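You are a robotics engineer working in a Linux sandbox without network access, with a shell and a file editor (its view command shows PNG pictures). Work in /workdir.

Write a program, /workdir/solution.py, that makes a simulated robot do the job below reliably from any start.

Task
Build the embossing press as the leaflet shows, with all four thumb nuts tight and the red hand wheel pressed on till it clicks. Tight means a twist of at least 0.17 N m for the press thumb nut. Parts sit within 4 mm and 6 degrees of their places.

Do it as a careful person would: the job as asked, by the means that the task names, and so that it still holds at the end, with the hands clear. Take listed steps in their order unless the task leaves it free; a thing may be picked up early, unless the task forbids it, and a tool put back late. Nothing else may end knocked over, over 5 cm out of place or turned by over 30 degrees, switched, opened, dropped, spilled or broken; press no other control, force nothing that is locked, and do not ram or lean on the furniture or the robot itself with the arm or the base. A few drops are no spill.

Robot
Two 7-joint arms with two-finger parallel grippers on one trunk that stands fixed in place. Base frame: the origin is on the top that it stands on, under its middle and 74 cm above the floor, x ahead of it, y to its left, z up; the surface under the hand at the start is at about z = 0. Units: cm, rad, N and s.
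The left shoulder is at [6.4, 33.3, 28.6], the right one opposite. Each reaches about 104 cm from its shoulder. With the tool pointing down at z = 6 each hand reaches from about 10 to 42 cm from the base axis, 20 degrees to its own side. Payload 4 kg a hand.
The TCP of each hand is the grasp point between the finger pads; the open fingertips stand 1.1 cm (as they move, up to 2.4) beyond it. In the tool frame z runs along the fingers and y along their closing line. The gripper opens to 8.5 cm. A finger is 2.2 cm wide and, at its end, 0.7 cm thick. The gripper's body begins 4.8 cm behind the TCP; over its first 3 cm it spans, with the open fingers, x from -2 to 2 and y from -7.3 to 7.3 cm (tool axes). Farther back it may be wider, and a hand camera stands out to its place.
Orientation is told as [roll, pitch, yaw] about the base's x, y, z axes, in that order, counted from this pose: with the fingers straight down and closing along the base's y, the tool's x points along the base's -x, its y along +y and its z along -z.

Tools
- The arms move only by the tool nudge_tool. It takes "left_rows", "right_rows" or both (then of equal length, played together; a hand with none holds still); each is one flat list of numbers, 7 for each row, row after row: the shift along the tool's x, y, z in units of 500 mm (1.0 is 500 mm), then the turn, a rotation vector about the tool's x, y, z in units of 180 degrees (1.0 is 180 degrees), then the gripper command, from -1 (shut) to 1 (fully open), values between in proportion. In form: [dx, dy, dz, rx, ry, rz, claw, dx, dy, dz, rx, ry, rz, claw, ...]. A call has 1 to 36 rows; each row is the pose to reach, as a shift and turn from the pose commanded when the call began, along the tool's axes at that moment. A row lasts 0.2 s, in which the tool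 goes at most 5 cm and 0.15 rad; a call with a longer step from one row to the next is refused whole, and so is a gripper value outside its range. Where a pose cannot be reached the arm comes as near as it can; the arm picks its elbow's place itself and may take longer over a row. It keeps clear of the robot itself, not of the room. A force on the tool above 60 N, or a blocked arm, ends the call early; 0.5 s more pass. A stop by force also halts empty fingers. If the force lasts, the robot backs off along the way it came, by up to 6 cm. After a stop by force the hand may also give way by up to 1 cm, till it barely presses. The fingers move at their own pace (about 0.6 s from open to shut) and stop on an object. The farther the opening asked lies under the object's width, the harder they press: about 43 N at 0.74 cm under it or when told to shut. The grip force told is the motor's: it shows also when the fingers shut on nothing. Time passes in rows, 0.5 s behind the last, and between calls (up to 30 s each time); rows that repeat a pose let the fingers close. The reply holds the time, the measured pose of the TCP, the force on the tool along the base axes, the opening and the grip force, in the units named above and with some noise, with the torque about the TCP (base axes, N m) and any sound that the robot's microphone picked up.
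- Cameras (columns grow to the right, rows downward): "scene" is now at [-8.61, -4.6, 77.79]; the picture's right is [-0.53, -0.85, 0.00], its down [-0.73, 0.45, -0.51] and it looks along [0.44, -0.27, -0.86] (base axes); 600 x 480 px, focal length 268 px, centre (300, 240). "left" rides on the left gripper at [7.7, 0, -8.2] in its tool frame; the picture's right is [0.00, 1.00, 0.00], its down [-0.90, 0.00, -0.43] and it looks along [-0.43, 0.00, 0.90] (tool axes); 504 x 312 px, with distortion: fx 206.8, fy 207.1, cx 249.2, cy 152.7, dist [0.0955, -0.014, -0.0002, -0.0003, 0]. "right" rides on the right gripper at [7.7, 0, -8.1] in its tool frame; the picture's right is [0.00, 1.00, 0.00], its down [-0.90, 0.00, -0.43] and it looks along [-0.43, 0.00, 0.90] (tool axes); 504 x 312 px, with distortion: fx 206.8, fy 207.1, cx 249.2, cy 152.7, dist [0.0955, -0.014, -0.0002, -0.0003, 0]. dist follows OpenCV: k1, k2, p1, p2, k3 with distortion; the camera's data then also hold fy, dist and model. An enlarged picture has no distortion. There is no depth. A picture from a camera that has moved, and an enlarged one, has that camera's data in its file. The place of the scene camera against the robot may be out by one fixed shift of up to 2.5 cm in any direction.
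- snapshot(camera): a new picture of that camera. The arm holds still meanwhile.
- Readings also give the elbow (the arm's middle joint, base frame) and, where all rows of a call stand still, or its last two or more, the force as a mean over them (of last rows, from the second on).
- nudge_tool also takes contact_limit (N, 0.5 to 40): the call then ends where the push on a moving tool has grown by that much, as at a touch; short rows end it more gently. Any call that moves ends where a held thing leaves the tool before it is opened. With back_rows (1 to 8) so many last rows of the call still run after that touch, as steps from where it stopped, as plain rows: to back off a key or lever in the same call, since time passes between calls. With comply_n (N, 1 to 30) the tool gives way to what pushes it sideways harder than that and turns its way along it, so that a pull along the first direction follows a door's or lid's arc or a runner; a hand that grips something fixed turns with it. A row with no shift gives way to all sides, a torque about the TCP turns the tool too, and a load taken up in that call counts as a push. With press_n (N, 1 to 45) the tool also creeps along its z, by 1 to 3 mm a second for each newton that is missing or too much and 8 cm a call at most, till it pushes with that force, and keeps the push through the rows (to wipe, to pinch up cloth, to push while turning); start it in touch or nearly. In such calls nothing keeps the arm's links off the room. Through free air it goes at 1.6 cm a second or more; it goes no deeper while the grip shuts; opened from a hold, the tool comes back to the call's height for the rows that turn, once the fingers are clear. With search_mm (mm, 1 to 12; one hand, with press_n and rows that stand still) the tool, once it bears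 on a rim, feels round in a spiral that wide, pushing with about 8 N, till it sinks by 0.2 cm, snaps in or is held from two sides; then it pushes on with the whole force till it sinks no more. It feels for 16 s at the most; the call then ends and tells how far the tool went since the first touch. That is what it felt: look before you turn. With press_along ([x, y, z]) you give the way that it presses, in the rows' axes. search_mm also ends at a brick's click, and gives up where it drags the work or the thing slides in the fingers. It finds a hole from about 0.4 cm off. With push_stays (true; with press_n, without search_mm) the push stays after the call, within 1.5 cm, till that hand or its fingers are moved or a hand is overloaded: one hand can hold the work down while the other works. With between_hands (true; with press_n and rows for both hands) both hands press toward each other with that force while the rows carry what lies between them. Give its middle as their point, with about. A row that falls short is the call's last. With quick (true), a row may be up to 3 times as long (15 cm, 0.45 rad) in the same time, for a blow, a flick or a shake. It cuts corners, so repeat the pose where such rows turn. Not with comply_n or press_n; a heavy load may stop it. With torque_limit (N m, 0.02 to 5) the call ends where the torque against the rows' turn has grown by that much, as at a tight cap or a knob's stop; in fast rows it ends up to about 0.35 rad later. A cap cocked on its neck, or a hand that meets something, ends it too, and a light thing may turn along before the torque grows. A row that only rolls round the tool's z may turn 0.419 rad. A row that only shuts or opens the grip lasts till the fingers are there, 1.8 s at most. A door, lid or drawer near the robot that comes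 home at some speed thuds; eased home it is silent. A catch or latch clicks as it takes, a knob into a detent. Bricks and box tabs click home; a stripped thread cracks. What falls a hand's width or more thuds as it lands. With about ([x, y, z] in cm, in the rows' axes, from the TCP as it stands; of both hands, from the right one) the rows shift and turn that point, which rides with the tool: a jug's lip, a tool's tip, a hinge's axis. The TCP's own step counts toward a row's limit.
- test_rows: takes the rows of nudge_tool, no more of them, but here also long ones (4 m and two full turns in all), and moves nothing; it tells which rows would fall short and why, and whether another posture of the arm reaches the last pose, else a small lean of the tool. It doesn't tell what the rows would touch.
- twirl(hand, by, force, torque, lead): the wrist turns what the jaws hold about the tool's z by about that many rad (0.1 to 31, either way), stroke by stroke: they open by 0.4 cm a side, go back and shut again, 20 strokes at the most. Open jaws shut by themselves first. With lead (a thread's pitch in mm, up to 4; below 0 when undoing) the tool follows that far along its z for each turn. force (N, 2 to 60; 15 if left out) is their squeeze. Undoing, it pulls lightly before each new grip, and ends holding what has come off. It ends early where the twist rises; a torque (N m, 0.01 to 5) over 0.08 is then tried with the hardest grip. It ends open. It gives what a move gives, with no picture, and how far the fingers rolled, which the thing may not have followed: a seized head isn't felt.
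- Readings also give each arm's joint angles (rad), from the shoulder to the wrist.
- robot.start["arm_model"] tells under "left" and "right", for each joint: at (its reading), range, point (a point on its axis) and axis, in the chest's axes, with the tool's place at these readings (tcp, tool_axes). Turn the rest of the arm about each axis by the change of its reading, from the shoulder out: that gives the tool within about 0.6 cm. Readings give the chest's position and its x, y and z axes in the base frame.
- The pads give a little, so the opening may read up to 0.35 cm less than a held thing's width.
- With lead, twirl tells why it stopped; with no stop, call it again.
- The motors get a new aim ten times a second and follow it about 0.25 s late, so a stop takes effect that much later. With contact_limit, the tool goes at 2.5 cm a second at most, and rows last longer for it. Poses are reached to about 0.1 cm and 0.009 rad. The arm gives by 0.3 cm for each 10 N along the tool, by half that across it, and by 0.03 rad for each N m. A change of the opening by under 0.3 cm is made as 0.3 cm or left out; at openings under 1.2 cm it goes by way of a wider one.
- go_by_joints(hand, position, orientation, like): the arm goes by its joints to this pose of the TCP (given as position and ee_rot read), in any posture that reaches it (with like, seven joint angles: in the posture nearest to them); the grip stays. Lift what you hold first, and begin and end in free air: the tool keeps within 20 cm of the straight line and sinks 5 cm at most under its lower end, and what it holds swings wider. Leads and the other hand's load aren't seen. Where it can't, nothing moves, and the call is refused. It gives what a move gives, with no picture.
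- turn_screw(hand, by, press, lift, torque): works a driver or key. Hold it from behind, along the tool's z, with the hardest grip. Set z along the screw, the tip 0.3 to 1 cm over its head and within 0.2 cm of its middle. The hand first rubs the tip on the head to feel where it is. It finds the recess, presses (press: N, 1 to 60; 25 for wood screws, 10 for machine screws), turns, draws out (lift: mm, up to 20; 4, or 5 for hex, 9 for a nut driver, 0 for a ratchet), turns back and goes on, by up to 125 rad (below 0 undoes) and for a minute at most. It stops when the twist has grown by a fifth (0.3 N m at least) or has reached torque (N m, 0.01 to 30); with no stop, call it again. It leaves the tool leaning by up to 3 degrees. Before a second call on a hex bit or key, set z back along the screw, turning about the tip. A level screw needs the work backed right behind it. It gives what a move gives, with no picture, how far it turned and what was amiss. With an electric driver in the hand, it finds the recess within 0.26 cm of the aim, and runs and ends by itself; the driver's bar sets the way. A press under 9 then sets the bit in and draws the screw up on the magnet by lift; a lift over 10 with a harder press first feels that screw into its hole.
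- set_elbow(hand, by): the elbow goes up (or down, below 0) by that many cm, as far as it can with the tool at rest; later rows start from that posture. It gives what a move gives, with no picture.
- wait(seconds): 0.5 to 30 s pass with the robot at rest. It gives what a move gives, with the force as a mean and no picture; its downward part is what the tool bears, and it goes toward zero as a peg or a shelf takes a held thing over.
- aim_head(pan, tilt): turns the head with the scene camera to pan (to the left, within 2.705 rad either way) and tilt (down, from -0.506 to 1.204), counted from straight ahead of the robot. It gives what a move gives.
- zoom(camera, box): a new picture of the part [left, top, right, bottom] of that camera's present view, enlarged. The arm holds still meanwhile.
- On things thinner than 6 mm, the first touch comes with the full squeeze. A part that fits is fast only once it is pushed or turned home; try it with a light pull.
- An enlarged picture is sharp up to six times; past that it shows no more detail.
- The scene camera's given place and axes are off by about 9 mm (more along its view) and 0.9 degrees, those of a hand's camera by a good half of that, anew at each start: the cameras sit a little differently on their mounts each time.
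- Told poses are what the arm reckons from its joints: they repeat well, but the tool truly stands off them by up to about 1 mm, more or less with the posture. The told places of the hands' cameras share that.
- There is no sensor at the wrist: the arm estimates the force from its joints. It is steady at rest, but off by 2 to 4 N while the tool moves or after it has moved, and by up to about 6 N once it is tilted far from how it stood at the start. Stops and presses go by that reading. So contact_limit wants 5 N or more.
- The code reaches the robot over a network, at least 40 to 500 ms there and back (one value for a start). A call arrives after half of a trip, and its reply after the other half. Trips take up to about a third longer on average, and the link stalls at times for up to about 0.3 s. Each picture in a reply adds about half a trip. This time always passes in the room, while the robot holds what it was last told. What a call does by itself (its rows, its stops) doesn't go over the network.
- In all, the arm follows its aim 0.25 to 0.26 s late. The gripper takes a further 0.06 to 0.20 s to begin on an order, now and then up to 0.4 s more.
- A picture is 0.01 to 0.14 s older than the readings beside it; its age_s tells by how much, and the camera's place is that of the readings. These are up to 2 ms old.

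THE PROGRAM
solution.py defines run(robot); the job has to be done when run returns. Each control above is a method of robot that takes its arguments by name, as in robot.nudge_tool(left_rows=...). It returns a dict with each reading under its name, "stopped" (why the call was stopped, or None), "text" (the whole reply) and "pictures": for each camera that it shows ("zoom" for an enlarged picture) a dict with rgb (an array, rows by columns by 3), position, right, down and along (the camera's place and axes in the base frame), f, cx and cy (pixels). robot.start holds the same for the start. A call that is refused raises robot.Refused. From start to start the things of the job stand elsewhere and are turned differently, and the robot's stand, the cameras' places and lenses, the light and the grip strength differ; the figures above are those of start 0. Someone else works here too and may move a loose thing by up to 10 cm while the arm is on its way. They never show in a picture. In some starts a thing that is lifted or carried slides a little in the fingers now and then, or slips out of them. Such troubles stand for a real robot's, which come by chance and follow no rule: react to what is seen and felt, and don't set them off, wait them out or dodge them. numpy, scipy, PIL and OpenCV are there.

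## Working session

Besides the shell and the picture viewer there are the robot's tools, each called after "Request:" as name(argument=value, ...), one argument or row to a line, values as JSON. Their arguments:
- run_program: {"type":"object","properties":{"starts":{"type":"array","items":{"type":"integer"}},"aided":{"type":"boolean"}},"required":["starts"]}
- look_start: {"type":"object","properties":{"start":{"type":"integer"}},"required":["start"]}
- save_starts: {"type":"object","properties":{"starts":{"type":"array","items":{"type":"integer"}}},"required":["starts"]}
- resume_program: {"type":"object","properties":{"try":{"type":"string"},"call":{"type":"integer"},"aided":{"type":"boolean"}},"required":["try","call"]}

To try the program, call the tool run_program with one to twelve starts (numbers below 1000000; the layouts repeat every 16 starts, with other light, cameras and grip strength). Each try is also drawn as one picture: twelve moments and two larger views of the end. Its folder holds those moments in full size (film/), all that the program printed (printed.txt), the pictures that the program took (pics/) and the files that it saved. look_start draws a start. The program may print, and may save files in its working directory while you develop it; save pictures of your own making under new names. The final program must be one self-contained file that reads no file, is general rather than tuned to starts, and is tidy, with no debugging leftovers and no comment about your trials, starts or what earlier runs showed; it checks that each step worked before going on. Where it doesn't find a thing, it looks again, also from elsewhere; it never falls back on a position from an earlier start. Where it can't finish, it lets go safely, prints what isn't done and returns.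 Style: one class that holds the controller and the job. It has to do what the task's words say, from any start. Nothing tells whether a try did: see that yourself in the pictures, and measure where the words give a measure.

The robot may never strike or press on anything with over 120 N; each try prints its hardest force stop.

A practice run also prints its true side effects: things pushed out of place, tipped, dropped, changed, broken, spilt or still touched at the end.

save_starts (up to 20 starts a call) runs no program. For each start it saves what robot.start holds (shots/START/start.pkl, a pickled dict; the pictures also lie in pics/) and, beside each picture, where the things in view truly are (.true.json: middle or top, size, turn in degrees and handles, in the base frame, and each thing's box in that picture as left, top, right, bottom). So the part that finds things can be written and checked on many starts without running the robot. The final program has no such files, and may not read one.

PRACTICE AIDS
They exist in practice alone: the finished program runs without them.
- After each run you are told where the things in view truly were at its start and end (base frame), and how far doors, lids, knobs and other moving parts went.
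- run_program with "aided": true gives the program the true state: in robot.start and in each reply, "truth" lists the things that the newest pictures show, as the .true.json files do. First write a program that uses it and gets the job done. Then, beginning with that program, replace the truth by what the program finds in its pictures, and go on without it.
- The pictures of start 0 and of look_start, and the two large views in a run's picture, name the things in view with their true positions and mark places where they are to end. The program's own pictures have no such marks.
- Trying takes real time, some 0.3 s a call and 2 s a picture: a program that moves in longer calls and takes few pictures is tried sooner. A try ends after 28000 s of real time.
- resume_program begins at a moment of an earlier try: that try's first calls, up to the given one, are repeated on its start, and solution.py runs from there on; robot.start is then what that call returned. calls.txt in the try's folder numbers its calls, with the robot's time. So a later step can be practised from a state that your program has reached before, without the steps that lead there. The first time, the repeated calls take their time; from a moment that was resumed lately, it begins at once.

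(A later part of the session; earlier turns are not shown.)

```bash
cd /workdir && cat src/d_vision.py
```

```text
# ---------------------------------------------------------------- vision: colours, edges and model fitting

BINS = 8


def ramp(x, zero, one):
    return np.clip((x - zero) / (one - zero), 0, 1)


def log_colour(rgb):
    """Redness, yellowness and brightness."""
    r, g, b = np.moveaxis(np.log(cv2.GaussianBlur(rgb.astype(np.float32), (0, 0), 0.8) + 8), -1, 0)
    return np.stack([r - g, g - b, g], axis=-1)


def wood_colour(rgb):
    """The colour of the wooden top in a wide picture; it serves as the white balance."""
    c = log_colour(rgb).reshape(-1, 3)
    c = c[c[:, 2] > np.median(c[:, 2]) - 0.4]
    warmth = c[:, 0] + c[:, 1]
    return np.median(c[warmth > np.median(warmth)], axis=0)


def colour_maps(rgb, wood):
    u, v, light = np.moveaxis(log_colour(rgb) - wood + (0.15, 0.21, 0), -1, 0)
    grey = ramp(np.hypot(u, v), 0.19, 0.12)
    glare = ramp(rgb[..., :2].min(axis=-1).astype(float), 235, 248) * ramp(v, 0.0, 0.1)
    return {"teal": ramp(u, -0.12, -0.25),
            "orange": ramp(u, 0.26, 0.35) * ramp(v, 0.08, 0.16) * ramp(v - u, 0.12, 0.02),
            "red": ramp(u, 0.22, 0.38) * ramp(v, 0.14, 0.06),
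            "brass": np.maximum(ramp(v, 0.33, 0.48) * ramp(v - u, 0.15, 0.3), glare),
            "light": grey * ramp(light, -0.55, -0.25),
            "dark": grey * ramp(light, 0.05, -0.2) * ramp(v, 0.04, 0.0),
            "black": grey * ramp(light, -0.4, -0.7),
            "wood": ramp(np.hypot(u - 0.16, v - 0.23), 0.19, 0.12)}


def camera_pose(picture):
    axes = Rotation.from_matrix(np.c_[picture["right"], picture["down"], picture["along"]]).as_matrix()
    return pose(picture["position"], axes)


def make_view(picture, lens, wood, screens=()):
    """A picture made ready for fitting. lens corrects the camera's told pose; screens are (shape, pose) in front."""
    rgb, told = np.asarray(picture["rgb"]), camera_pose(picture)
    tone = 16 * np.sqrt(cv2.GaussianBlur(rgb.astype(np.float32), (0, 0), 0.8) + 10)
    return Record(rgb=rgb, tone=tone, told=told, camera=told @ lens, f=picture["f"], screens=list(screens),
                  centre=np.array([picture["cx"], picture["cy"]]) - 0.5, size=np.array(rgb.shape[1::-1]),
                  colours=colour_maps(rgb, wood), edges={})


def project(view, points):
    p = apply(inv(view.camera), points)
    return p[..., :2] / np.maximum(p[..., 2:], 0.5) * view.f + view.centre


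def ground_points(view, pixels, z):
    rays = np.c_[(pixels - view.centre) / view.f, np.ones(len(pixels))] @ view.camera[:3, :3].T
    return view.camera[:3, 3] + rays * (z - view.camera[2, 3]) / np.minimum(rays[:, 2:], -1e-3)


def inside(view, pixels, margin=2):
    return ((pixels > margin) & (pixels < view.size - 1 - margin)).all(axis=-1)


def sample(image, pixels, *layer):
    x, y = (np.clip(pixels[..., k] + 0.5, 0, image.shape[-1 - k] - 1).astype(int) for k in (0, 1))
    return image[(*layer, y, x)]


def edge_maps(view, blur):
    """Edge strength by direction, spread over about blur pixels."""
    blur = int(np.clip(round(blur), 0, 12))
    if "fine" not in view.edges:
        gx, gy = (cv2.Sobel(view.tone, cv2.CV_32F, *d, scale=0.125) for d in ((1, 0), (0, 1)))
        xx, yy, xy = (gx * gx).sum(axis=2), (gy * gy).sum(axis=2), (gx * gy).sum(axis=2)
        size, doubled = np.maximum(np.sqrt(xx + yy) - 1.0, 0), np.arctan2(-2 * xy, yy - xx)
        view.edges["fine"] = [size / (size + 5) * np.maximum(np.cos(doubled - 2 * np.pi * k / BINS), 0) ** 2
                              for k in range(BINS)]
    if blur not in view.edges:
        disc = cv2.getStructuringElement(cv2.MORPH_ELLIPSE, (2 * (blur // 2) + 1,) * 2)
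        maps = np.array([cv2.GaussianBlur(cv2.dilate(m, disc), (0, 0), 0.5 + blur / 2) for m in view.edges["fine"]])
        view.edges[blur] = maps - 0.5 * maps.mean(axis=0)
    return view.edges[blur]


def facing(shape, index, eye):
    """Which edge points face an eye given in the shape's frame (one eye, or rows of them)."""
    a, b = (eye @ n[index].T > (n[index] * shape.points[index]).sum(axis=1) for n in (shape.n1, shape.n2))
    return np.where(shape.smooth[index], a != b, a | b)


def in_sight(view, points, blockers):
    seen = inside(view, project(view, points))
    for shape, T in [*blockers, *view.screens]:
        seen[seen] = ~hidden(shape, T, view.camera[:3, 3], points[seen])
    return seen


def visible_edges(view, shape, T, blockers):
    index = np.flatnonzero(facing(shape, slice(None), apply(inv(T), view.camera[:3, 3])))
    return index[in_sight(view, apply(T, shape.points[index]), [(shape, T), *blockers])]


def pose_scores(view, part, poses, index, core, blur):
    """How well the part, at each of the poses, explains the edges and colours of the view."""
    shape, maps, out = part.shape, edge_maps(view, blur), []
    points = np.r_[shape.points[index], shape.points[index] + shape.along[index], core].astype(np.float32)
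    n = len(index)
    for chunk in np.array_split(inv(view.camera) @ poses, 1 + len(poses) * len(points) // 400000):
        p = points @ chunk[:, :3, :3].transpose(0, 2, 1).astype(np.float32) + chunk[:, None, :3, 3].astype(np.float32)
        pixels = p[..., :2] / np.maximum(p[..., 2:], 0.5) * np.float32(view.f) + view.centre.astype(np.float32)
        run = pixels[:, n:2 * n] - pixels[:, :n]
        eyes = -np.einsum("nij,ni->nj", chunk[:, :3, :3], chunk[:, :3, 3])
        weight = np.hypot(run[..., 0], run[..., 1]) * facing(shape, index, eyes)
        direction = np.rint(np.arctan2(run[..., 1], run[..., 0]) * (BINS / np.pi)).astype(int) % BINS
        edge = sample(maps, pixels[:, :n], direction) * inside(view, pixels[:, :n])
        colour = sample(view.colours[part.colour], pixels[:, 2 * n:]).mean(axis=1) if len(core) else 1.0
        out.append((weight * edge).sum(axis=1) / (weight.sum(axis=1) + 1e-6) * (0.15 + 0.85 * colour))
    return np.concatenate(out)


def stepped(T, about, vectors):
    """The poses that T takes after steps (rows of shift and rotation) in the frame about."""
    steps = np.tile(np.eye(4), (len(vectors), 1, 1))
    steps[:, :3, :3], steps[:, :3, 3] = Rotation.from_rotvec(vectors[:, 3:]).as_matrix(), vectors[:, :3]
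    return about @ steps @ inv(about) @ T


def search_pose(views, part, T, about, spread, blockers):
    """Coarse search near T by rounds of sampling; gives the best step, in units of spread."""
    random = np.random.default_rng(0)
    radius = np.linalg.norm(apply(inv(about) @ T, part.shape.corners), axis=1).max()
    reach = max(spread[:2].max(), 0.6 * radius * spread[3:].max())
    prepared = []
    for view in views:
        index = random.permutation(visible_edges(view, part.shape, T, blockers))[:250]
        core = part.core[in_sight(view, apply(T, part.core), blockers)]
        prepared.append((view, index, core, reach * view.f / np.linalg.norm(view.camera[:3, 3] - T[:3, 3])))
    best, scale = np.zeros((1, 6)), 1.0
    while scale == 1 or scale * max(p[3] for p in prepared) > 0.7:
        tries = np.r_[best, best[random.integers(len(best), size=900)] + scale * random.normal(size=(900, 6))]
        poses = stepped(T, about, tries * spread)
        score = sum(pose_scores(view, part, poses, index, core, 0.5 * scale * pixels)
                    for view, index, core, pixels in prepared)
        best = tries[np.argsort(-score * np.exp(-0.006 * (tries ** 2).sum(axis=1)))[:30]]
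        scale *= 0.4
    return best[0]


def match_edges(view, shape, T, index, reach):
    """For edge points of a shape: their picture normals, how far along them an edge lies, its strength, a weight."""
    pixels = project(view, apply(T, shape.points[index]))
    run = project(view, apply(T, shape.points[index] + shape.along[index])) - pixels
    tangent = unit(run)
    normal = tangent[:, ::-1] * (1, -1)
    steps = np.arange(-int(reach) - 3, int(reach) + 4)
    profile = 0
    for side in (-1.5, 0, 1.5):
        at = (pixels[:, None] + steps[:, None] * normal[:, None] + side * tangent[:, None]).astype(np.float32)
        profile = profile + cv2.remap(view.tone, at[..., 0], at[..., 1], cv2.INTER_LINEAR,
                                      borderMode=cv2.BORDER_REPLICATE)
    slope = np.linalg.norm(profile[:, 2:] - profile[:, :-2], axis=2) / 6
    before, middle, after, steps = slope[:, :-2], slope[:, 1:-1], slope[:, 2:], steps[2:-2]
    merit = np.sqrt(middle) * (middle >= before) * (middle > after) * np.exp(-0.5 * (steps / (0.6 * reach)) ** 2)
    pick = np.arange(len(index)), merit.argmax(axis=1)
    a, b, c = before[pick], middle[pick], after[pick]
    offset = steps[pick[1]] + np.clip(0.5 * (a - c) / np.minimum(a - 2 * b + c, -1e-6), -0.5, 0.5)
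    return normal, offset, ramp(b, 1.0, 6.0) * (merit[pick] > 0), np.minimum(np.linalg.norm(run, axis=1), 8)


def fit_pose(views, part, T, spread, about=None, blockers=(), search=True):
    """Fits the part's pose, expected within spread (three shifts, three turns in the frame about) of T.
    support is the share of its edges that were found; score and trust weigh in the colour, much and a little, and
    are about 1 for a clear sighting; evidence also grows with the length of the edges."""
    shape, start = part.shape, T
    spread = np.maximum(np.array(spread, float), 1e-5)
    about = pose(apply(T, part.core.mean(axis=0))) if about is None else about
    x = search_pose(views, part, T, about, spread, blockers) if search else np.zeros(6)
    for round_, reach in enumerate((5, 4, 3, 2.5, 2, 2)):
        poses = stepped(start, about, np.r_[[x], x + 0.01 * np.eye(6)] * spread)
        T = poses[0]
        if round_ % 3 == 0:
            edges = [visible_edges(view, shape, T, blockers) for view in views]
        rows = []
        for view, index in zip(views, edges):
            if len(index):
                normal, *found = match_edges(view, shape, T, index, reach)
                pixels = np.array([project(view, apply(P, shape.points[index])) for P in poses])
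                rows.append(np.column_stack([((pixels[1:] - pixels[0]) * normal).sum(axis=2).T / 0.01, *found]))
        if not rows:
            return Record(pose=start, support=0.0, score=0.0, trust=0.0, evidence=0.0, step=np.zeros(6))
        rows = np.vstack(rows)
        J, (offset, strength, length) = rows[:, :6], rows[:, 6:].T
        dx = np.zeros(6)
        for _ in range(5):
            weight = strength * length / 25 / (1 + ((offset - J @ dx) / (0.35 * reach)) ** 2) ** 1.5
            dx = np.linalg.solve((J.T * weight) @ J + np.eye(6), (J.T * weight) @ offset - x)
        x = x + dx
    T = stepped(start, about, x[None] * spread)[0]
    support = (length * strength * np.exp(-0.5 * ((offset - J @ dx) / 1.5) ** 2)).sum() / length.sum()
    core = apply(T, part.core)
    colours = np.concatenate([sample(view.colours[part.colour], project(view, core[in_sight(view, core, blockers)]))
                              for view in views])
    colour = colours.mean() if len(colours) else 0.5
    return Record(pose=T, support=support, score=support * (0.15 + 0.85 * colour) / part.sure,
                  trust=support * (0.6 + 0.4 * colour) / part.sure,
                  evidence=length.sum() * (support * (0.6 + 0.4 * colour) / part.sure - 0.55), step=x * spread)


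def track(views, part, T, spread, about=None, blockers=(), wide=None):
    """Fits a part close to where it was; a pose in the wide range is taken only if it fits much better."""
    best = fit_pose(views, part, T, spread, about, blockers, search=False)
    for scope, lead in ((spread, 1.05), (wide or 4 * np.array(spread), 1.22)):
        if best.support < 0.92 / lead:
            fit = fit_pose(views, part, T, scope, about, blockers)
            best = fit if fit.support > lead * best.support else best
    return best


def spot(view, part, rest, area, count):
    """The likeliest places of a part anywhere in the view. rest is its pose on the origin; area tests places."""
    random = np.random.default_rng(0)
    middle = apply(rest, part.core.mean(axis=0))
    radius = np.linalg.norm(apply(rest, part.shape.corners) - middle, axis=1).max()
    pitch = np.clip(0.13 * radius, 0.3, 0.9)
    pixels_per_cm = view.f / (view.camera[2, 3] - middle[2])
    stride = max(1.0, pitch * pixels_per_cm)
    pixels = np.stack(np.meshgrid(*(np.arange(0, n - 1, stride) for n in view.size)), axis=-1).reshape(-1, 2)
    near_colour = cv2.GaussianBlur(view.colours[part.colour].astype(np.float32), (0, 0), 0.3 * radius * pixels_per_cm)
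    places = ground_points(view, pixels[sample(near_colour, pixels) > 0.15], middle[2])
    places = places[area(places)]
    places = places[in_sight(view, places, [])]
    if not len(places):
        return []
    repeats = part.repeats if abs(rest[2, 2]) > 0.99 else 1
    yaws = np.arange(0, 2 * np.pi / repeats, 1.3 * pitch / radius) if repeats else [0.0]
    poses = np.tile([turn(Z, yaw) @ shift(*-middle) @ rest for yaw in yaws], (len(places), 1, 1))
    poses[:, :3, 3] += np.repeat(places, len(yaws), axis=0)
    core = part.core @ poses[:, :3, :3].transpose(0, 2, 1) + poses[:, None, :3, 3]
    poses = poses[sample(view.colours[part.colour], project(view, core)).mean(axis=1) > 0.5]
    if not len(poses):
        return []
    outline = np.unique(np.concatenate([visible_edges(view, part.shape, T, []) for T in random.choice(poses, 6)]))
    outline = random.permutation(outline)
    for points, keep in ((60, 3000), (300, 400)):
        poses = poses[np.argsort(-pose_scores(view, part, poses, outline[:points], part.core, stride))[:keep]]
    found = []
    while len(poses) and len(found) < count:
        found.append(fit_pose([view], part, poses[0], (pitch, pitch, 0, 0, 0, pitch / radius * (len(yaws) > 1))))
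        turned = (poses[:, :3, :2] * poses[0, :3, :2]).sum(axis=1).min(axis=1) < 0.8
        poses = poses[turned | (apart(poses[:, :3, 3], poses[0, :3, 3]) > min(radius, 3.0))]
    return sorted(found, key=lambda fit: -fit.score)


def label_evidence(view, T):
    """Above zero if the label's place on a base at T is warmer in colour than the plate beside it."""
    warmth, tones = log_colour(view.rgb)[..., :2].sum(axis=-1), []
    for x in (np.linspace(-3, 3, 9), (-5.6, -4.6, 4.6, 5.6)):
        points = apply(T, grid(x, (-5.8, -6.55), [1.4]))
        points = points[in_sight(view, points, [(KINDS["base"].shape, T)])]
        if len(points) < 4:
            return 0.0
        tones.append(np.median(sample(warmth, project(view, points))))
    return tones[0] - tones[1] - 0.08


def star_evidence(views, T):
    """Above zero if stars show on the upper face of a die at T, below zero if that face is seen to be plain."""
    strengths = []
    for view in views:
        index = visible_edges(view, STARS, T, [])
        index = index[STARS.points[index, 2] > 0.42]
        if len(index) > 100:
            strengths.append(match_edges(view, STARS, T, index, 2)[2].mean())
    return max(strengths) - 0.3 if strengths else 0.0


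def calibration(sightings):
    """The correction of the hand camera's told pose, from rounds of (told pose, base pose as the camera saw it)."""
    marks = np.r_[grid((-7, 7), (-7, 7), [1.4]), [(x, y, ROD_TOP) for x, y in RODS]]

    def bearings(T):
        p = apply(T, marks)
        return (p[:, :2] / p[:, 2:]).ravel()

    def errors(x):
        misses = [bearings(inv(told @ step(x[:6])) @ flat(*place[:2], 0, place[2])) - bearings(seen)
                  for place, views in zip(x[6:].reshape(-1, 3), sightings) for told, seen in views]
        return np.r_[np.concatenate(misses) / 0.002, x[:3] / 0.6, x[3:6] / 0.02]

    first = [told @ seen for told, seen in (views[0] for views in sightings)]
    guess = np.r_[np.zeros(6), np.ravel([(*T[:2, 3], yaw_of(T)) for T in first])]
    x = least_squares(errors, guess, loss="soft_l1", x_scale="jac").x
    return step(x[:6]), flat(*x[-3:-1], 0, x[-1]), np.median(np.abs(errors(x))) * 0.002
```

```bash
cd /workdir && sed -n 1,420p src/f_job.py
```

```text
# ---------------------------------------------------------------- the controller and the job

HANDS = ("left", "right")
ROW_UNITS = np.array([50, 50, 50, np.pi, np.pi, np.pi])
SAFE_HEIGHT = 21.0
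RIM_HEIGHT = 2.0
TRIES = 8
NUT_TORQUE = 0.25


class PressBuilder:
    """Finds the kit with a hand camera and builds the press step by step. A step that goes wrong raises
    RuntimeError and is then tried afresh."""

    def __init__(self, robot):
        self.robot, self.state = robot, robot.start
        chest = pose(self.state["chest position"], Rotation.from_matrix(np.transpose(self.state["chest axes"])).as_matrix())
        self.arms = {hand: arm_from(self.state["arm_model"][hand], chest) for hand in HANDS}
        self.opening = {hand: OPEN for hand in HANDS}
        scene = self.state["pictures"]["scene"]
        self.middle = scene["position"] - scene["along"] * scene["position"][2] / scene["along"][2]
        self.hand, self.helper = sorted(HANDS, key=lambda hand: apart(self.arms[hand].foot, self.middle))
        self.arm = self.arms[self.hand]
        self.foot = self.arm.foot * (1, 1, 0)
        first = self.state["pictures"][self.hand]
        self.optics = Record(f=first["f"], centre=np.array([first["cx"], first["cy"]]), dist=first["dist"],
                             size=np.array(first["rgb"].shape[1::-1]), mount=inv(self.tool()) @ camera_pose(first))
        self.lens, self.wood, self.rounds = np.eye(4), None, []
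        self.things, self.press, self.station = [], None, None
        self.held, self.grips, self.failed_grips, self.heard = None, None, [], ""

    # ------------------------------------------------------------ moving

    def order(self, name, **arguments):
        """Gives the robot an order; tells why it stopped early, if it did."""
        self.state = getattr(self.robot, name)(**arguments)
        self.heard += "".join(line for line in self.state["text"].splitlines() if line.startswith("heard"))
        if self.held and ("left the tool" in self.state["text"] or self.width() < self.grips.width - 0.7):
            thing, self.held = self.held, None
            thing.pose, thing.lost = self.tool() @ thing.in_hand, True
            raise RuntimeError(f"the {thing.name} slipped out of the fingers")
        return self.state["stopped"]

    def reading(self, name, hand=None):
        return np.array(self.state[f"{hand or self.hand}_{name}"], float)

    def width(self):
        return float(self.reading("grip_width"))

    def tool(self, hand=None):
        axes = Rotation.from_euler("xyz", self.reading("ee_rot", hand)).as_matrix()
        return pose(self.reading("position", hand), axes) @ DOWN

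    def follow(self, poses, hand=None, **feel):
        """Plays tool poses as rows. With options that feel for a touch, it tells whether there was one."""
        hand = hand or self.hand
        start, claw = self.tool(hand), 2 * self.opening[hand] / OPEN - 1
        while poses:
            steps = [vector_of(inv(start) @ T) for T in poses[:36]]
            rows = [np.r_[v / ROW_UNITS, claw] for v in itertools.takewhile(lambda v: v[3:] @ v[3:] < 8, steps)]
            stopped = self.order("nudge_tool", **{f"{hand}_rows": np.ravel(rows).tolist()}, **feel)
            if stopped and not feel:
                raise RuntimeError(stopped)
            if stopped:
                return True
            start, poses = poses[len(rows) - 1], poses[len(rows):]
        return False

    def move(self, goal, pace=3.0, hand=None, **feel):
        return self.follow(between(self.tool(hand), goal, pace) + [goal], hand, **feel)

    def glide(self, way, **options):
        return self.move(pose(way) @ self.tool(), **options)

    def push(self, way, force, **options):
        self.follow([self.tool()] * 12, press_n=force, press_along=(way @ self.tool()[:3, :3]).tolist(), **options)

    def settle(self, goal, pace=1.0):
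        """Moves in free air, and corrects what is left over."""
        for _ in range(3):
            self.move(goal, pace)
            miss = vector_of(inv(self.tool()) @ goal)
            if np.linalg.norm(miss[:3]) < 0.025 and np.linalg.norm(miss[3:]) < 0.003:
                break
        if np.linalg.norm(miss[:3]) > 0.3 or np.linalg.norm(miss[3:]) > 0.04:
            raise RuntimeError("the arm fell short of a pose")

    def jaws(self, opening, hand=None):
        self.opening[hand or self.hand] = opening
        self.follow([self.tool(hand)], hand)

    def rise(self, height, hand=None):
        here = self.tool(hand)
        if here[2, 3] < height - 0.3:
            self.move(shift(z=height - here[2, 3]) @ here, hand=hand)

    def travel(self, goal, then=(), hand=None, opening=None):
        """Goes up and over everything to a pose, in a posture that also suits the poses that follow."""
        hand = hand or self.hand
        arm, height = self.arms[hand], SAFE_HEIGHT
        if self.held:
            height += max(0, -(apply(self.held.in_hand, KINDS[self.held.name].shape.corners) @ self.tool()[2, :3]).min() - 2)
        above = shift(z=max(0, height - goal[2, 3])) @ goal
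        cost, joints = postures(arm, [[above, goal, *then]])
        if np.isinf(cost[0]):
            raise RuntimeError("a pose is out of reach")
        self.rise(height, hand)
        try:
            stopped = self.order("go_by_joints", hand=hand, position=above[:3, 3].tolist(), like=joints[0].tolist(),
                                 orientation=Rotation.from_matrix((above @ DOWN)[:3, :3]).as_euler("xyz").tolist())
        except self.robot.Refused:
            now = self.reading("joint angles", hand)
            route = max(routes(self.tool(hand), above), key=lambda poses: leeway(arm, now, poses))
            stopped = self.follow(along(route, 3.0) + [above], hand)
        if stopped or np.linalg.norm((self.tool(hand) - above)[:3, 3]) > 1.5:
            raise RuntimeError(stopped or "the arm did not arrive")
        if opening is not None:
            self.opening[hand] = opening
        self.move(goal, hand=hand)

    def headroom(self, poses):
        """How much higher each tool pose must be for the hand and its part to pass over everything."""
        shape = KINDS[self.held.name].shape
        body = np.r_[hand_shape(OPEN).points[::5], apply(self.held.in_hand, shape.points[::3])]
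        points = body @ poses[:, :3, :3].transpose(0, 2, 1) + poses[:, None, :3, 3]
        ground = np.full(points.shape[:2], RIM_HEIGHT)
        for thing in self.things:
            if thing is not self.held:
                level = on_table(thing.pose)
                p = apply(inv(level), points)[..., :2]
                for solid in joined([(KINDS[thing.name].shape, inv(level) @ thing.pose)]).solids:
                    over = ((p > solid.low[:2] - 1.8) & (p < solid.high[:2] + 1.8)).all(axis=-1)
                    ground[over] = np.maximum(ground[over], solid.high[2])
        return (ground + 1.0 - points[..., 2]).max(axis=1)

    def carry(self, goal):
        """Brings the held part to a tool pose, no higher than the things on the way ask for."""
        thing, start = self.held, self.tool()
        if self.glide(1.5 * Z, pace=0.5, contact_limit=13):
            self.move(start, pace=0.5)
            thing.lost = True
            self.let_go(6 * Z)
            raise RuntimeError(f"the {thing.name} is stuck")
        for poses in routes(self.tool(), goal):
            needed, k = poses[:, 2, 3] + self.headroom(poses), np.arange(len(poses))
            poses[:, 2, 3] = (needed - 2.5 * np.maximum(np.abs(k[:, None] - k) - 1, 0)).max(axis=1)
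            if leeway(self.arm, self.reading("joint angles"), poses) > 0.05:
                first = 0 if poses[0, 2, 3] > self.tool()[2, 3] else 1
                self.follow(along([self.tool(), *poses[first:], goal], 3.0) + [goal])
                return
        self.travel(goal)

    # ------------------------------------------------------------ seeing

    def look(self, points):
        """A picture from the working hand, enlarged to hold the points."""
        optics = self.optics
        p = apply(inv(self.tool() @ optics.mount @ self.lens), points)
        xy = p[:, :2] / np.maximum(p[:, 2:], 0.5)
        r2 = np.minimum((xy ** 2).sum(axis=1, keepdims=True), 2.5)
        pixels = xy * (1 + optics.dist[0] * r2 + optics.dist[1] * r2 ** 2) * optics.f + optics.centre
        low, high = np.clip([pixels.min(axis=0) - 8, pixels.max(axis=0) + 8], 0, optics.size)
        half = optics.size / 2 * max(0.2, *(high - low) / optics.size)
        middle = np.clip((low + high) / 2, half, optics.size - half)
        reply = self.robot.zoom(camera=self.hand, box=np.rint([*middle - half, *middle + half]).astype(int).tolist())
        picture = reply["pictures"]["zoom"]
        if self.wood is None:
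            self.wood = wood_colour(picture["rgb"])
        view = make_view(picture, self.lens, self.wood, [(hand_shape(round(min(OPEN, self.width()), 1)), self.tool())])
        view.tool = view.told @ inv(optics.mount)
        return view

    def look_at(self, target, distance, radius, blockers=(), unlike=()):
        """Brings the camera over a place, past the blockers and away from the views unlike, and takes a picture that
        wide around it. Gives None if the place is out of reach."""
        eye = self.optics.mount
        axes = [(turn(Z, yaw) @ turn(Y, 0.445 - lean) @ DOWN)[:3, :3] for lean in (0.1, 0.3, 0.55) for yaw in ALL_ROUND]
        eyes = np.array([target - distance * R @ eye[:3, 2] for R in axes])
        poses = [pose(place - R @ eye[:3, 3], R) for place, R in zip(eyes, axes)]
        cost, joints = postures(self.arm, [[T] for T in poses])
        cost += 0.2 * np.abs(joints - self.reading("joint angles")).max(axis=1) + np.repeat([0, 0.2, 1], len(ALL_ROUND))
        for view in unlike:
            cost += 3 * np.exp(-(apart(eyes, view.camera[:3, 3]) / 14) ** 2)
        for shape, T in blockers:
            cost += [3 * hidden(shape, T, place, target + ring(1.5, 0, n=6)).mean() for place in eyes]
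        if np.isinf(cost.min()):
            return None
        self.travel(poses[cost.argmin()], opening=OPEN)
        return self.look(target + ring(radius, 0))

    def model(self, thing):
        """What a thing looks like now: the base goes with the firm parts that are built on it."""
        if thing is not self.press:
            return KINDS[thing.name]
        firm = [(KINDS[t.name].shape, t.seat.pose) for t in self.things if t.seat and t.name in FIRM]
        return Record(**{**vars(KINDS["base"]), "shape": joined(firm)})

    def around(self, thing, place=None):
        """The shapes and poses of the other things near a thing, or near a place."""
        place = middle_of(thing) if place is None else place
        return [(KINDS[t.name].shape, t.pose) for t in self.things
                if t is not thing and not t.lost and apart(middle_of(t), place) < 22
                and not (thing is self.press and t.seat and t.name in FIRM)]

    def set_pose(self, thing, T):
        """Notes where a thing is; what is built on the base goes with it."""
        thing.pose = T
        if thing is self.press:
            for other in self.things:
                if other.seat:
                    other.pose = T @ other.seat.pose

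    def in_work_area(self, places):
        return (apart(places, self.foot) > 9) & (apart(places, self.middle) < 65) & (places[:, 0] > 0)

    def sweep(self):
        """Places from which the whole work area is seen."""
        bearing = np.arctan2(*(self.middle - self.foot)[1::-1])
        return [self.foot + turn(Z, bearing + a)[:3, 0] * r for r in (33, 55) for a in (0, -0.8, 0.8, -1.5, 1.5)]

    def note(self, view, names):
        """Spots parts of these kinds in their trays, and keeps the likeliest sightings that do not overlap."""
        seen = [t for t in self.things if t.name in names]
        kept = [t for t in self.things if t.name not in names]
        for name in names:
            for fit in spot(view, KINDS[name], shift(z=KINDS[name].rest), self.in_work_area, NEEDED[name] + 2):
                seen.append(new_thing(name, fit.pose, fit.score))
        for thing in sorted(seen, key=lambda t: -t.score + 0.3 * (t.name == "nut")):
            if (thing.score > 0.7 and self.count(thing.name, kept) < NEEDED[thing.name]
                    and not any(covers(t, thing) or covers(thing, t) for t in kept)):
                kept.append(thing)
        self.things = kept

    def count(self, name, things=None):
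        return sum(t.name == name for t in (self.things if things is None else things))

    def survey(self, names, first):
        """Looks over the table, from the first places on, until all parts of these kinds have been seen."""
        for k, target in enumerate([*first, *self.sweep()[:5]]):
            wanted = [name for name in names if k < len(first) or self.count(name) < NEEDED[name]]
            view = self.look_at(target * (1, 1, 0), 40, 20) if wanted else None
            if view:
                self.note(view, wanted)

    def sightings(self, thing, view, levels, area):
        """The likeliest poses of a thing in a view, however it lies on tops at these levels, leaving out what is
        known to be something else."""
        part = self.model(thing)
        known = [(outline_of(t.name), t.pose) for t in self.things
                 if t is not thing and not t.lost and KINDS[t.name].colour == part.colour]

        def free(places):
            return area(places) & in_sight(view, places, known)

        fits = [fit for level in levels for lie in part.lies for fit in spot(view, part, shift(z=level) @ lie, free, 2)]
        return sorted(fits, key=lambda fit: -fit.score)

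    def examine(self, thing, guess):
        """Looks at a place from two sides and gives the best fit of the thing there, level or leaning."""
        part, middle = self.model(thing), centre_of(thing.name, guess)
        corners, blockers, views = apply(guess, part.shape.corners), self.around(thing, middle), []
        for _ in range(2):
            views.append(self.look_at(middle, 30, np.linalg.norm(corners - middle, axis=1).max() + 2.5, blockers, views))
            if views[-1] is None:
                return None
        guesses = [guess] + [fit.pose for view in views for fit in
                             self.sightings(thing, view, [corners[:, 2].min()], lambda p: apart(p, middle) < 3.5)[:4]]
        fits = [fit_pose(views, part, T, (0.5, 0.5, 0.6, lean, lean, 0.1), blockers=blockers)
                for T in guesses for lean in (0, 0.15)]
        best = fits[np.argmax([fit.evidence for fit in fits] * np.tile([1, 0.85], len(guesses)))]
        if thing.name == "die":
            best.pose = max(best.pose, best.pose @ shift(z=0.4) @ turn(X, np.pi), key=lambda T: star_evidence(views, T))
        return best

    def find(self, thing):
        """Looks for a thing that was moved or has fallen: at its last place, round it, and then all over the table."""
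        def guesses():
            yield thing.pose
            views = []
            for target in [middle_of(thing)] * 2 + self.sweep():
                view = self.look_at(target * (1, 1, 0), 40, 22, unlike=views[-1:])
                if view:
                    views.append(view)
                    fits = self.sightings(thing, view, [0.4], self.in_work_area)
                    if self.press and thing is not self.press:
                        fits += self.sightings(thing, view, [5.8, 11], lambda p: apart(p, self.press.pose[:3, 3]) < 7)
                    yield from [fit.pose for fit in sorted(fits, key=lambda fit: -fit.score)[:3] if fit.score > 0.55]

        fits, visited = [], []
        for guess in guesses():
            if sum(np.linalg.norm(centre_of(thing.name, guess) - place) < 2 for place in visited) < 2:
                visited.append(centre_of(thing.name, guess))
                fits += filter(None, [self.examine(thing, guess)])
                if fits and fits[-1].trust > 0.85:
                    break
        best = max(fits, key=lambda fit: fit.trust, default=None)
        if best is None or best.trust < 0.68:
            raise RuntimeError(f"the {thing.name} was not found")
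        T = settled(thing.name, best.pose)
        if thing is self.press:
            T = min(on_table(T), on_table(T) @ turn(Z, np.pi), key=lambda T: abs(wrap(yaw_of(T) - yaw_of(thing.pose))))
        self.set_pose(thing, T)
        thing.lost = False

    def calibrate(self):
        """Circles the camera over the base: that gives the camera's true mounting, and the base's pose."""
        base, T = KINDS["base"], self.press.pose
        out = unit(T[:3, 3] - self.foot)
        middle = self.foot + out * max(23, apart(T[:3, 3], self.foot))
        outline = np.r_[box(8.2, 8, (-0.5, -0.5)), [(*rod, 14) for rod in RODS]]
        views, label = [], 0.0
        for roll, aside in ((-2.2, 0), (-0.75, 0), (0.75, 0), (2.2, 0), (0.3, 7), (-0.3, -7)):
            x, y, _ = middle + aside * np.cross(Z, out)
            self.travel(flat(x, y, 24, np.arctan2(out[1], out[0]) + np.pi + roll) @ DOWN, opening=OPEN)
            view = self.look(apply(T, outline))
            fit = max((fit_pose([view], base, T @ turn(Z, a), (1, 1, 0.6, 0.02, 0.02, 0.06))
                       for a in ((0,) if views else (0, QUARTER))), key=lambda fit: fit.score)
            fit = fit_pose([view], base, fit.pose, (0.5, 0.5, 0.5, 0.03, 0.03, 0.03), search=False)
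            if fit.trust > 0.8:
                views.append((view.told, inv(view.camera) @ fit.pose))
                label += label_evidence(view, fit.pose) - label_evidence(view, fit.pose @ turn(Z, np.pi))
                T = on_table(fit.pose)
        lens, T, error = calibration(self.rounds + [views]) if len(views) >= 4 else (None, None, np.inf)
        if error > 0.003:
            self.press.lost = True
            raise RuntimeError("the base was not seen well")
        self.lens = lens
        self.rounds.append(views)
        self.set_pose(self.press, T @ turn(Z, np.pi * (label < 0)))

    def recheck(self, thing):
        """A close look at a loose thing from where the hand is."""
        part = self.model(thing)
        view = self.look(padded(corners_of(thing), 1.2))
        turns = np.arange(4 // part.repeats if part.repeats and thing.pose[2, 2] > 0.99 and not thing.seat else 1)
        spin = 0.1 if part.repeats or abs(thing.pose[2, 2]) < 0.99 else 0
        fit = max((fit_pose([view], part, thing.pose @ turn(Z, k * QUARTER), (0.7, 0.7, 0, 0, 0, spin),
                            blockers=self.around(thing)) for k in turns), key=lambda fit: fit.score)
        if fit.trust < 0.68:
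            thing.lost = True
            raise RuntimeError(f"the {thing.name} is not where it was")
        self.set_pose(thing, fit.pose)

    def track_press(self, view):
        """Brings the press's pose up to date from a view; tells whether the press was seen."""
        T = self.press.pose
        fit = track([view], self.model(self.press), T, (0.2, 0.2, 0.05, 0.002, 0.002, 0.02), T @ shift(z=10),
                    self.around(self.press))
        self.press.lost = fit.support < 0.5
        if not self.press.lost:
            self.set_pose(self.press, on_table(fit.pose, 10))
        return not self.press.lost

    def track_bed(self, view):
        """Brings up to date how the bed lies in the press, where it is free to slide."""
        bed = next(t for t in self.things if t.name == "bed")
        fit = track([view], KINDS["bed"], bed.pose, (0.05, 0.2, 0, 0, 0, 0.005), self.press.pose, self.around(bed))
        if fit.support > 0.5:
            bed.pose, bed.seat.pose = fit.pose, inv(self.press.pose) @ fit.pose
        return bed

    def observe(self):
        """Measures, in one picture, how the held part sits in the fingers and where the press stands. Gives the
        view if both were seen."""
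        thing = self.held
        thing.pose = self.tool() @ thing.in_hand
        view = self.look(padded(np.r_[corners_of(thing), corners_of(self.press)], 0.5))
        pads = view.tool @ shift(z=tip_length(self.grips.width) - 0.6)
        fit = track([view], KINDS[thing.name], view.tool @ thing.in_hand, (0.12, 0.06, 0.04, 0.005, 0.015, 0.005), pads,
                    self.around(thing), wide=(0.6, 0.06, 0.6, 0.005, 0.12, 0.005))
        if fit.trust < 0.55:
            return None
        thing.pose, thing.in_hand = fit.pose, inv(view.tool) @ fit.pose
        return view if self.track_press(view) else None

    def inspect(self, thing):
        """Looks at a part that is built in; gives its height over its seat."""
        view = self.look(padded(corners_of(thing), 1.0))
        fit = track([view], KINDS[thing.name], thing.pose, (0.15, 0.15, 0.3, 0.02, 0.02, 0.02), None, self.around(thing))
        aside, height, angle = misfit(thing.name, fit.pose, thing.pose)
        if fit.trust < 0.55 or aside > 0.45 or abs(height) > thing.seat.home + 0.35 or angle > 0.1:
            thing.seat, thing.lost = None, True
            raise RuntimeError(f"the {thing.name} was not seen in its seat")
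        return height

    # ------------------------------------------------------------ taking and putting down

    def plan(self, thing, grips, ends, back=9):
        """Chooses how to hold a thing, so that it can be taken and brought through one of the lists of poses.
        Gives the tool's pose in the thing's frame and that list, or None."""
        picks = [thing.pose @ G for G in grips.poses]
        if not picks:
            return None
        fingers = hand_shape(round(grips.opening, 1))
        pick_cost, pick_joints = postures(self.arm, [[T @ shift(z=-back), T, shift(z=4) @ T] for T in picks])
        pick_cost += [10 * (1 + T[2, 2]) + 3 * sum(np.abs(T - F).max() < 0.3 for F in self.failed_grips) for T in picks]
        end_cost, end_joints = postures(self.arm, [[T @ G for T in path] for G in grips.poses for path in ends])
        cost = pick_cost[:, None] + end_cost.reshape(len(picks), -1)
        cost += 0.05 * np.abs(end_joints.reshape(len(picks), -1, 7) - pick_joints[:, None]).sum(axis=2)

        def gap(T, place, others, backs):
            """The room round the hand at T, and that far back from it, with the thing at that place."""
            floor = min(apply(place, KINDS[thing.name].shape.corners)[:, 2].min(), 1.4)
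            if T[2, 2] > -0.62 or apply(T, hand_shape(round(grips.width, 1)).corners)[:, 2].min() < floor:
                return -np.inf
            return min((clearance(fingers, T @ shift(z=-s), *other) for other in others for s in backs), default=5)

        pick_gap = functools.cache(lambda i: gap(picks[i], thing.pose, self.around(thing), (0, 3, 6)))
        least, best = np.inf, None
        for i, j in zip(*np.unravel_index(np.argsort(cost, axis=None), cost.shape)):
            if cost[i, j] >= least:
                break
            end, room = ends[j][-1], pick_gap(i)
            others = [o for o in self.around(thing, end[:3, 3]) if thing.name != "die" or o[0] is not KINDS["bed"].shape]
            if room >= 0:
                room = min(room, gap(end @ grips.poses[i], end, others, [0]))
            total = cost[i, j] + 8 * max(0, 0.4 - room) + 20 * (room <= 0)
            if total < least:
```

```bash
cd /workdir && sed -n 420,900p src/f_job.py
```

```text
            if total < least:
                least, best = total, (grips.poses[i], ends[j])
        return best

    def reach(self, thing, grips, ends, back=9):
        """Looks closely at a thing and brings the open jaws round it. Gives the chosen list of poses."""
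        for _ in range(3):
            choice = self.plan(thing, grips, ends(), back)
            if choice is None:
                raise RuntimeError(f"the {thing.name} is out of reach")
            (G, path), expected = choice, thing.pose
            self.travel(expected @ G @ shift(z=-back), [expected @ G], opening=OPEN)
            self.recheck(thing)
            change = vector_of(inv(expected) @ thing.pose)
            if np.linalg.norm(change[:3]) < 1.0 and np.linalg.norm(change[3:]) < 0.2:
                break
        goal = thing.pose @ G
        self.opening[self.hand] = grips.opening
        self.settle(goal @ shift(z=3.5 - back), pace=2)
        if not self.move(goal, pace=0.5, contact_limit=8):
            self.settle(goal)
        elif (inv(goal) @ self.tool())[2, 3] > -0.3:
            self.glide(0.1 * Z)
        else:
            self.give_up_grip(thing, goal, "the fingers met something on the way to")
        return path

    def give_up_grip(self, thing, goal, why):
        self.failed_grips.append(goal)
        thing.lost = True
        self.move(self.tool() @ shift(z=-6), pace=1.5)
        raise RuntimeError(f"{why} the {thing.name}")

    def take(self, thing, grips, ends, back=9):
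        """Grips a thing so that it can go through one of the lists of poses, and gives that list."""
        path = self.reach(thing, grips, ends, back)
        self.jaws(0)
        if abs(self.width() - grips.width) > 0.45:
            self.jaws(grips.opening)
            self.give_up_grip(thing, self.tool(), "the jaws missed")
        thing.in_hand, thing.origin = inv(self.tool()) @ thing.pose, thing.pose
        self.held, self.grips = thing, grips
        return path

    def let_go(self, away):
        self.held = None
        self.jaws(self.grips.opening)
        self.glide(away)

    def put_down(self, T):
        """Sets the held part down, by feel, at about pose T."""
        thing = self.held
        self.carry(shift(z=1.2) @ T @ inv(thing.in_hand))
        self.glide(-2.2 * Z, pace=0.15, contact_limit=6)
        self.glide(0.1 * Z)
        thing.pose = self.tool() @ thing.in_hand
        thing.lost = True
        self.let_go(-7 * self.tool()[:3, 2])

    def spare_place(self):
        """A bare spot among the things of the job, far enough from the arm's foot for a leaning hand."""
        view = self.look_at(self.press.pose[:3, 3], 45, 40)
        pixels = np.argwhere(edge_maps(view, 0).max(axis=0) > 0.15)[:, ::-1]
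        outline = np.vstack([corners_of(t) for t in self.things] + [arm.foot for arm in self.arms.values()])
        places = np.array(grid(np.arange(-40, 41.0), np.arange(-40, 41.0), [0.6])) + self.press.pose[:3, 3]
        places = places[(outside_of(outline, places) == 0) & inside(view, project(view, places), 25)]
        clutter = np.vstack([ground_points(view, pixels, 0.6)] + [corners_of(t) for t in self.things])
        room = KDTree(clutter[:, :2]).query(places[:, :2])[0]
        cost = (0.5 * np.maximum(30 - apart(places, self.foot), 0) + 0.2 * np.maximum(apart(places, self.foot) - 45, 0)
                + 0.5 * np.maximum(20 - apart(places, self.press.pose[:3, 3]), 0) - np.minimum(room, 8))
        return places[cost.argmin()]

    def turn_over(self, thing):
        """Turns a fallen part toward upright; where the hand cannot lean that way, it moves the part to where it can."""
        place = pose(self.spare_place())
        fallen = angle_between(thing.pose[:3, 2], Z)
        for angle in (min(fallen, 1.7), min(fallen, QUARTER), 0.0):
            def options():
                grips, turned = turning_grips(thing.name, thing.pose, angle)
                ends = [place @ turn(Z, yaw) @ turned for yaw in ALL_ROUND]
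                return grips, [[shift(z=4) @ T, T] for T in ends if angle or T[:3, 2] @ (self.foot - T[:3, 3]) > -1]

            if self.plan(thing, *options()):
                self.put_down(self.take(thing, options()[0], lambda: options()[1])[-1])
                return
        raise RuntimeError(f"the fallen {thing.name} is out of reach")

    # ------------------------------------------------------------ building in

    def tool_for(self, place, height):
        """The tool pose that holds the part this high over its seat."""
        return self.press.pose @ place @ shift(z=height) @ inv(self.held.in_hand)

    def height_over(self, place):
        return (inv(self.press.pose @ place) @ self.tool() @ self.held.in_hand)[2, 3]

    def lower(self, target):
        """Lowers the held part into its seat; if it catches, the hand feels round for the way in. Tells whether the
        part got home."""
        down = -(self.press.pose @ target.pose)[:3, 2]
        self.glide((self.height_over(target.pose) + 0.45) * down, pace=0.15, contact_limit=7)
        if self.height_over(target.pose) > target.home:
            self.push(down, 9, search_mm=4)
        if self.height_over(target.pose) < target.home:
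            return True
        self.glide(-0.25 * down)
        return False

    def aim(self, target, height):
        """Looks at the held part and the press, and brings the part to that height over its seat."""
        view = self.observe()
        if view and target.name == "die":
            bed = self.track_bed(view)
            target.pose = min(twins("die", bed.seat.pose @ POCKET), key=lambda T: np.abs(T - target.pose).max())
        if view:
            self.settle(self.tool_for(target.pose, height))
        return view is not None

    def insert(self, thing, target):
        """Takes an upright part and puts it into its seat."""
        top = target.entry + 1.5
        if thing.name != "wheel":
            top = max(top, PRESS_HEIGHT + 0.6 - target.pose[2, 3] - KINDS[thing.name].shape.corners[:, 2].min())
        path = self.take(thing, GRIPS[thing.name], lambda: [[T @ shift(z=top), T] for T in
                                                            twins(thing.name, self.press.pose @ target.pose)])
        target = seat(thing.name, inv(self.press.pose) @ path[-1], target.entry, target.home)
        way_out, self.heard = path[-1][:3, 2], ""
        self.carry(self.tool_for(target.pose, top))
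        seen, height = top < target.entry + 2 or self.aim(target, target.entry + 0.8), target.entry + 0.3
        for _ in range(5):
            seen = seen and self.aim(target, height)
            if seen and self.lower(target):
                thing.seat, thing.pose = target, self.press.pose @ target.pose
                self.let_go(6 * way_out)
                return
            height = self.height_over(target.pose)
        self.glide((top - self.height_over(target.pose)) * way_out, pace=0.7)
        self.failed_grips.append(thing.origin @ inv(thing.in_hand))
        raise RuntimeError(f"the {thing.name} did not go in" if seen else f"the {thing.name} or the press was not seen")

    def fit_part(self, target):
        """Builds in the nearest loose part of the seat's kind, wherever and however it lies, and gives that part."""
        place = self.press.pose @ target.pose
        mates = [t for t in self.things if t.name == target.name]
        for thing in mates:
            if thing.seat and apart(thing.pose[:3, 3], place[:3, 3]) < 1:
                return thing
        thing = min((t for t in mates if not t.seat), key=lambda t: apart(middle_of(t), place[:3, 3]) - 100 * t.lost)
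        for _ in range(6):
            if thing.lost:
                self.find(thing)
            aside, height, angle = misfit(thing.name, thing.pose, place)
            if aside < 0.6 and -0.5 < height < target.home + 0.1 and angle < 0.09:
                thing.seat = Record(**vars(target))
                return thing
            if thing.pose[2, 2] > 0.88:
                self.insert(thing, target)
                self.inspect(thing)
                return thing
            self.turn_over(thing)
        raise RuntimeError(f"the {thing.name} could not be set upright")

    def centre_bed(self):
        """Checks that the bed still lies in the middle of the press, and slides it back if not."""
        for _ in range(3):
            view = self.look_at(self.press.pose[:3, 3] + 6 * Z, 28, 9)
            if not self.track_press(view):
                raise RuntimeError("the press is not where it was")
            bed = self.track_bed(view)
            next(t for t in self.things if t.name == "die").seat.pose = bed.seat.pose @ POCKET
            off = bed.seat.pose[1, 3]
            if abs(off) < 0.2:
                return
            self.reach(bed, GRIPS["bed"], lambda: [[bed.pose]])
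            self.jaws(0)
            self.glide(-off * self.press.pose[:3, 1], pace=0.1, contact_limit=15)
            self.jaws(GRIPS["bed"].opening)
            self.glide(6 * Z)
            bed.seat.pose[1, 3] = 0
            self.set_pose(self.press, self.press.pose)
        raise RuntimeError("the bed does not stay in the middle")

    def fit_nut(self, target):
        """Puts a nut on its rod and spins it down till the twist is reached."""
        nut, grips = self.fit_part(target), GRIPS["nut"]
        holds = [target.pose @ shift(z=0.4) @ G for G in grips.poses]
        cost, joints = postures(self.arm, [[self.press.pose @ H] for H in holds])
        hold = holds[np.argmin(cost + 0.1 * np.abs(joints - self.reading("joint angles")).max(axis=1))]
        self.travel(shift(z=6) @ self.press.pose @ hold, [self.press.pose @ hold], opening=grips.opening)
        if not self.track_press(self.look(padded(corners_of(self.press), 0.5))):
            raise RuntimeError("the press is not where it was")
        goal = self.press.pose @ hold
        self.settle(shift(z=2.5) @ goal, pace=2)
        if self.move(goal, pace=0.5, contact_limit=8):
            raise RuntimeError("the fingers met something beside the nut")
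        for _ in range(7):
            self.move(flat(*goal[:3, 3], yaw_of(self.tool() @ DOWN)) @ DOWN)
            stopped = self.order("twirl", hand=self.hand, by=31, force=15, torque=NUT_TORQUE, lead=1.0)
            if stopped:
                break
        self.glide(6 * Z)
        if self.inspect(nut) > 0.25 or "rose to the torque" not in (stopped or ""):
            raise RuntimeError("the nut is not down and tight")

    def fit_wheel(self, target):
        """Puts the wheel on its shaft, backs the press with the other hand and pushes on the cap till it clicks."""
        self.fit_part(target)
        T = self.press.pose
        out = T[:3, 0]
        leaning = (turn(Y, np.pi / 4) @ DOWN)[:3, :3]
        back, front = turn(Z, np.pi)[:3, :3] @ leaning, leaning @ turn(Z, np.pi)[:3, :3]
        brace = T @ pose((-4.8, 0, 7.6) - back @ (1.1, 0, tip_length(4.5)), back)
        push = T @ pose((8.15, 0, 7.3) - front @ (-1.1, 0, tip_length(0)), front)
        if np.abs(self.tool() - push)[:3, :3].max() > 0.3 or self.tool()[2, 3] > 15:
            self.travel(pose(5 * out) @ push, [push])
        self.jaws(0)
        self.travel(pose(-3 * out) @ brace, [brace], self.helper, opening=4.5)
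        self.move(pose(-0.6 * out) @ brace, 1, self.helper)
        self.move(pose(0.8 * out) @ brace, 0.1, self.helper, contact_limit=8)
        self.settle(pose(1.2 * out) @ push)
        self.glide(-2.2 * out, pace=0.12, contact_limit=7)
        for force in (26, 34, 42):
            self.push(-out, force)
            if self.clicked():
                break
        self.move(pose(5 * out) @ push, 1)
        self.move(pose(-4 * out) @ brace, 1, self.helper)
        if not self.clicked():
            self.press.lost = True
            raise RuntimeError("the wheel did not click")

    def clicked(self):
        return "snap" in self.heard or "click" in self.heard

    # ------------------------------------------------------------ setting up

    def choose_station(self, view):
        """A free place between the parts where the hand can work straight down, the wheel's side facing away
        from the helping arm."""
        here = self.press.pose[:3, 3]
        ground = np.array(grid(np.arange(-30, 30, 0.5), np.arange(-30, 30, 0.5), [0.6])) + here
        seen = in_sight(view, ground, [(make_shape([box(8.2, 8, (0, 14))]), self.press.pose)])
        taken = ground[seen & (sample(cv2.blur(view.colours["wood"], (5, 5)), project(view, ground)) < 0.2)]
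        places = np.array(grid(np.arange(-18, 18.5), np.arange(-18, 18.5), [0])) + here
        room = KDTree(taken[:, :2]).query(places[:, :2])[0]
        cost = (8 * np.maximum(10.8 - room, 0) + np.maximum(12.5 - room, 0) + 0.1 * apart(places, here)
                + 2 * np.maximum(30 - apart(places, self.foot), 0)
                + outside_of(np.vstack([corners_of(t) for t in self.things]), places))
        best = places[cost.argmin()]
        side = np.cross(Z, best - self.foot)
        side *= np.sign(side @ (best - self.arms[self.helper].foot))
        return flat(*best, np.arctan2(side[1], side[0]))

    def at_station(self):
        aside, _, angle = misfit("base", self.press.pose, self.station)
        return aside < 1.5 and angle < 0.15

    def shift_base(self):
        """Takes the base by a wall and brings it toward the station, turning it as far as one grip allows."""
        def ends(share):
            T = self.press.pose
            angle = share * wrap(yaw_of(self.station) - yaw_of(T))
            return [[flat(*T[:3, 3] + (self.station - T)[:3, 3] * min(1, 2 * s), yaw_of(T) + angle * s)
                     for s in np.linspace(0, 1, 7)]]

        for hold, share in (("wall faces", 1), ("wall faces", 0.6), ("wall faces", 0.3), ("wall ends", 0)):
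            if self.plan(self.press, GRIPS[hold], ends(share), 16):
                break
        path = self.take(self.press, GRIPS[hold], lambda: ends(share), 16)
        lift = shift(z=0.8 if share else 0.1)
        self.follow(along([self.tool()] + [lift @ T @ inv(self.press.in_hand) for T in path], 0.8, 0.06))
        self.set_base_down()
        self.recheck(self.press)

    def set_base_down(self):
        T = self.tool() @ self.press.in_hand
        self.glide(-T[2, 3] * Z, pace=0.2, contact_limit=18)
        self.set_pose(self.press, on_table(T))
        self.let_go(-13 * self.tool()[:3, 2])

    def find_base(self):
        """Clears the other arm away, finds the base from high up and gauges the camera on it."""
        for hand in HANDS:
            self.rise(30, hand)
        foot = self.arms[self.helper].foot
        self.travel(flat(foot[0] + 35, foot[1], 32, QUARTER) @ DOWN, hand=self.helper)
        self.things, self.press = [], None
        self.note(self.look_at(self.middle, 45, 60), ["base"])
        self.survey(["base"], [])
        base = self.things[0] if self.things else new_thing("base", pose(self.middle), 0)
        if not self.things:
            self.find(base)
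        self.things, self.press, base.seat = [base], base, seat("base", np.eye(4))
        self.calibrate()

    def find_parts(self):
        """Finds all loose parts, looks closely at the doubtful ones, and chooses where to build."""
        self.things = [self.press]
        wide = self.look_at(self.press.pose[:3, 3], 45, 40)
        self.note(wide, ["frame", "block", "top plate", "wheel"])
        groups = [[middle_of(t) for t in self.things if t.name in group]
                  for group in (("frame", "block"), ("top plate", "wheel"))]
        self.things = [self.press]
        self.survey(list(KINDS)[1:], [np.mean(group, axis=0) for group in groups if group])
        for name in KINDS:
            self.things += [new_thing(name, pose(self.middle + 20 * Z), 0) for _ in range(NEEDED[name] - self.count(name))]
        for thing in self.things[1:]:
            thing.lost = thing.score < 0.85
        for thing in self.things:
            if thing.lost:
                self.find(thing)
        self.station = self.choose_station(wide)

    def set_up_base(self):
        """Puts the base where both hands can work on it."""
        for _ in range(6):
            if not self.at_station():
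                self.shift_base()
            if self.at_station():
                self.calibrate()
                if self.at_station():
                    return
        raise RuntimeError("the base could not be set up")

    # ------------------------------------------------------------ the job

    def clear_hands(self):
        """Puts back what is held and lifts both hands clear."""
        if self.held and self.held is self.press:
            self.set_base_down()
        elif self.held:
            self.put_down(self.held.origin)
        for hand in HANDS:
            self.rise(25, hand)

    def attempt(self, job):
        """Does one step, starting afresh after each setback; tells whether it worked."""
        for k in range(TRIES):
            try:
                if k:
                    self.clear_hands()
                    if self.press and self.press.lost:
                        self.find(self.press)
                job()
                return True
            except (RuntimeError, ValueError, self.robot.Refused) as setback:
                print(f"Setback: {setback}.")
        return False

    def steps(self):
        yield "find the base", self.find_base
        yield "find the parts", self.find_parts
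        yield "set up the base", self.set_up_base
        for target in SEATS:
            job = {"nut": self.fit_nut, "wheel": self.fit_wheel}.get(target.name, self.fit_part)
            yield f"fit the {target.name}", functools.partial(job, target)
            if target.name == "drive roller":
                yield "centre the bed", self.centre_bed

    def build(self):
        todo = list(self.steps())
        while todo and self.attempt(todo[0][1]):
            todo.pop(0)
        self.attempt(self.clear_hands)
        print("Not done: " + ", ".join(title for title, job in todo) + "." if todo else "The press is built.")


def run(robot):
    PressBuilder(robot).build()
```

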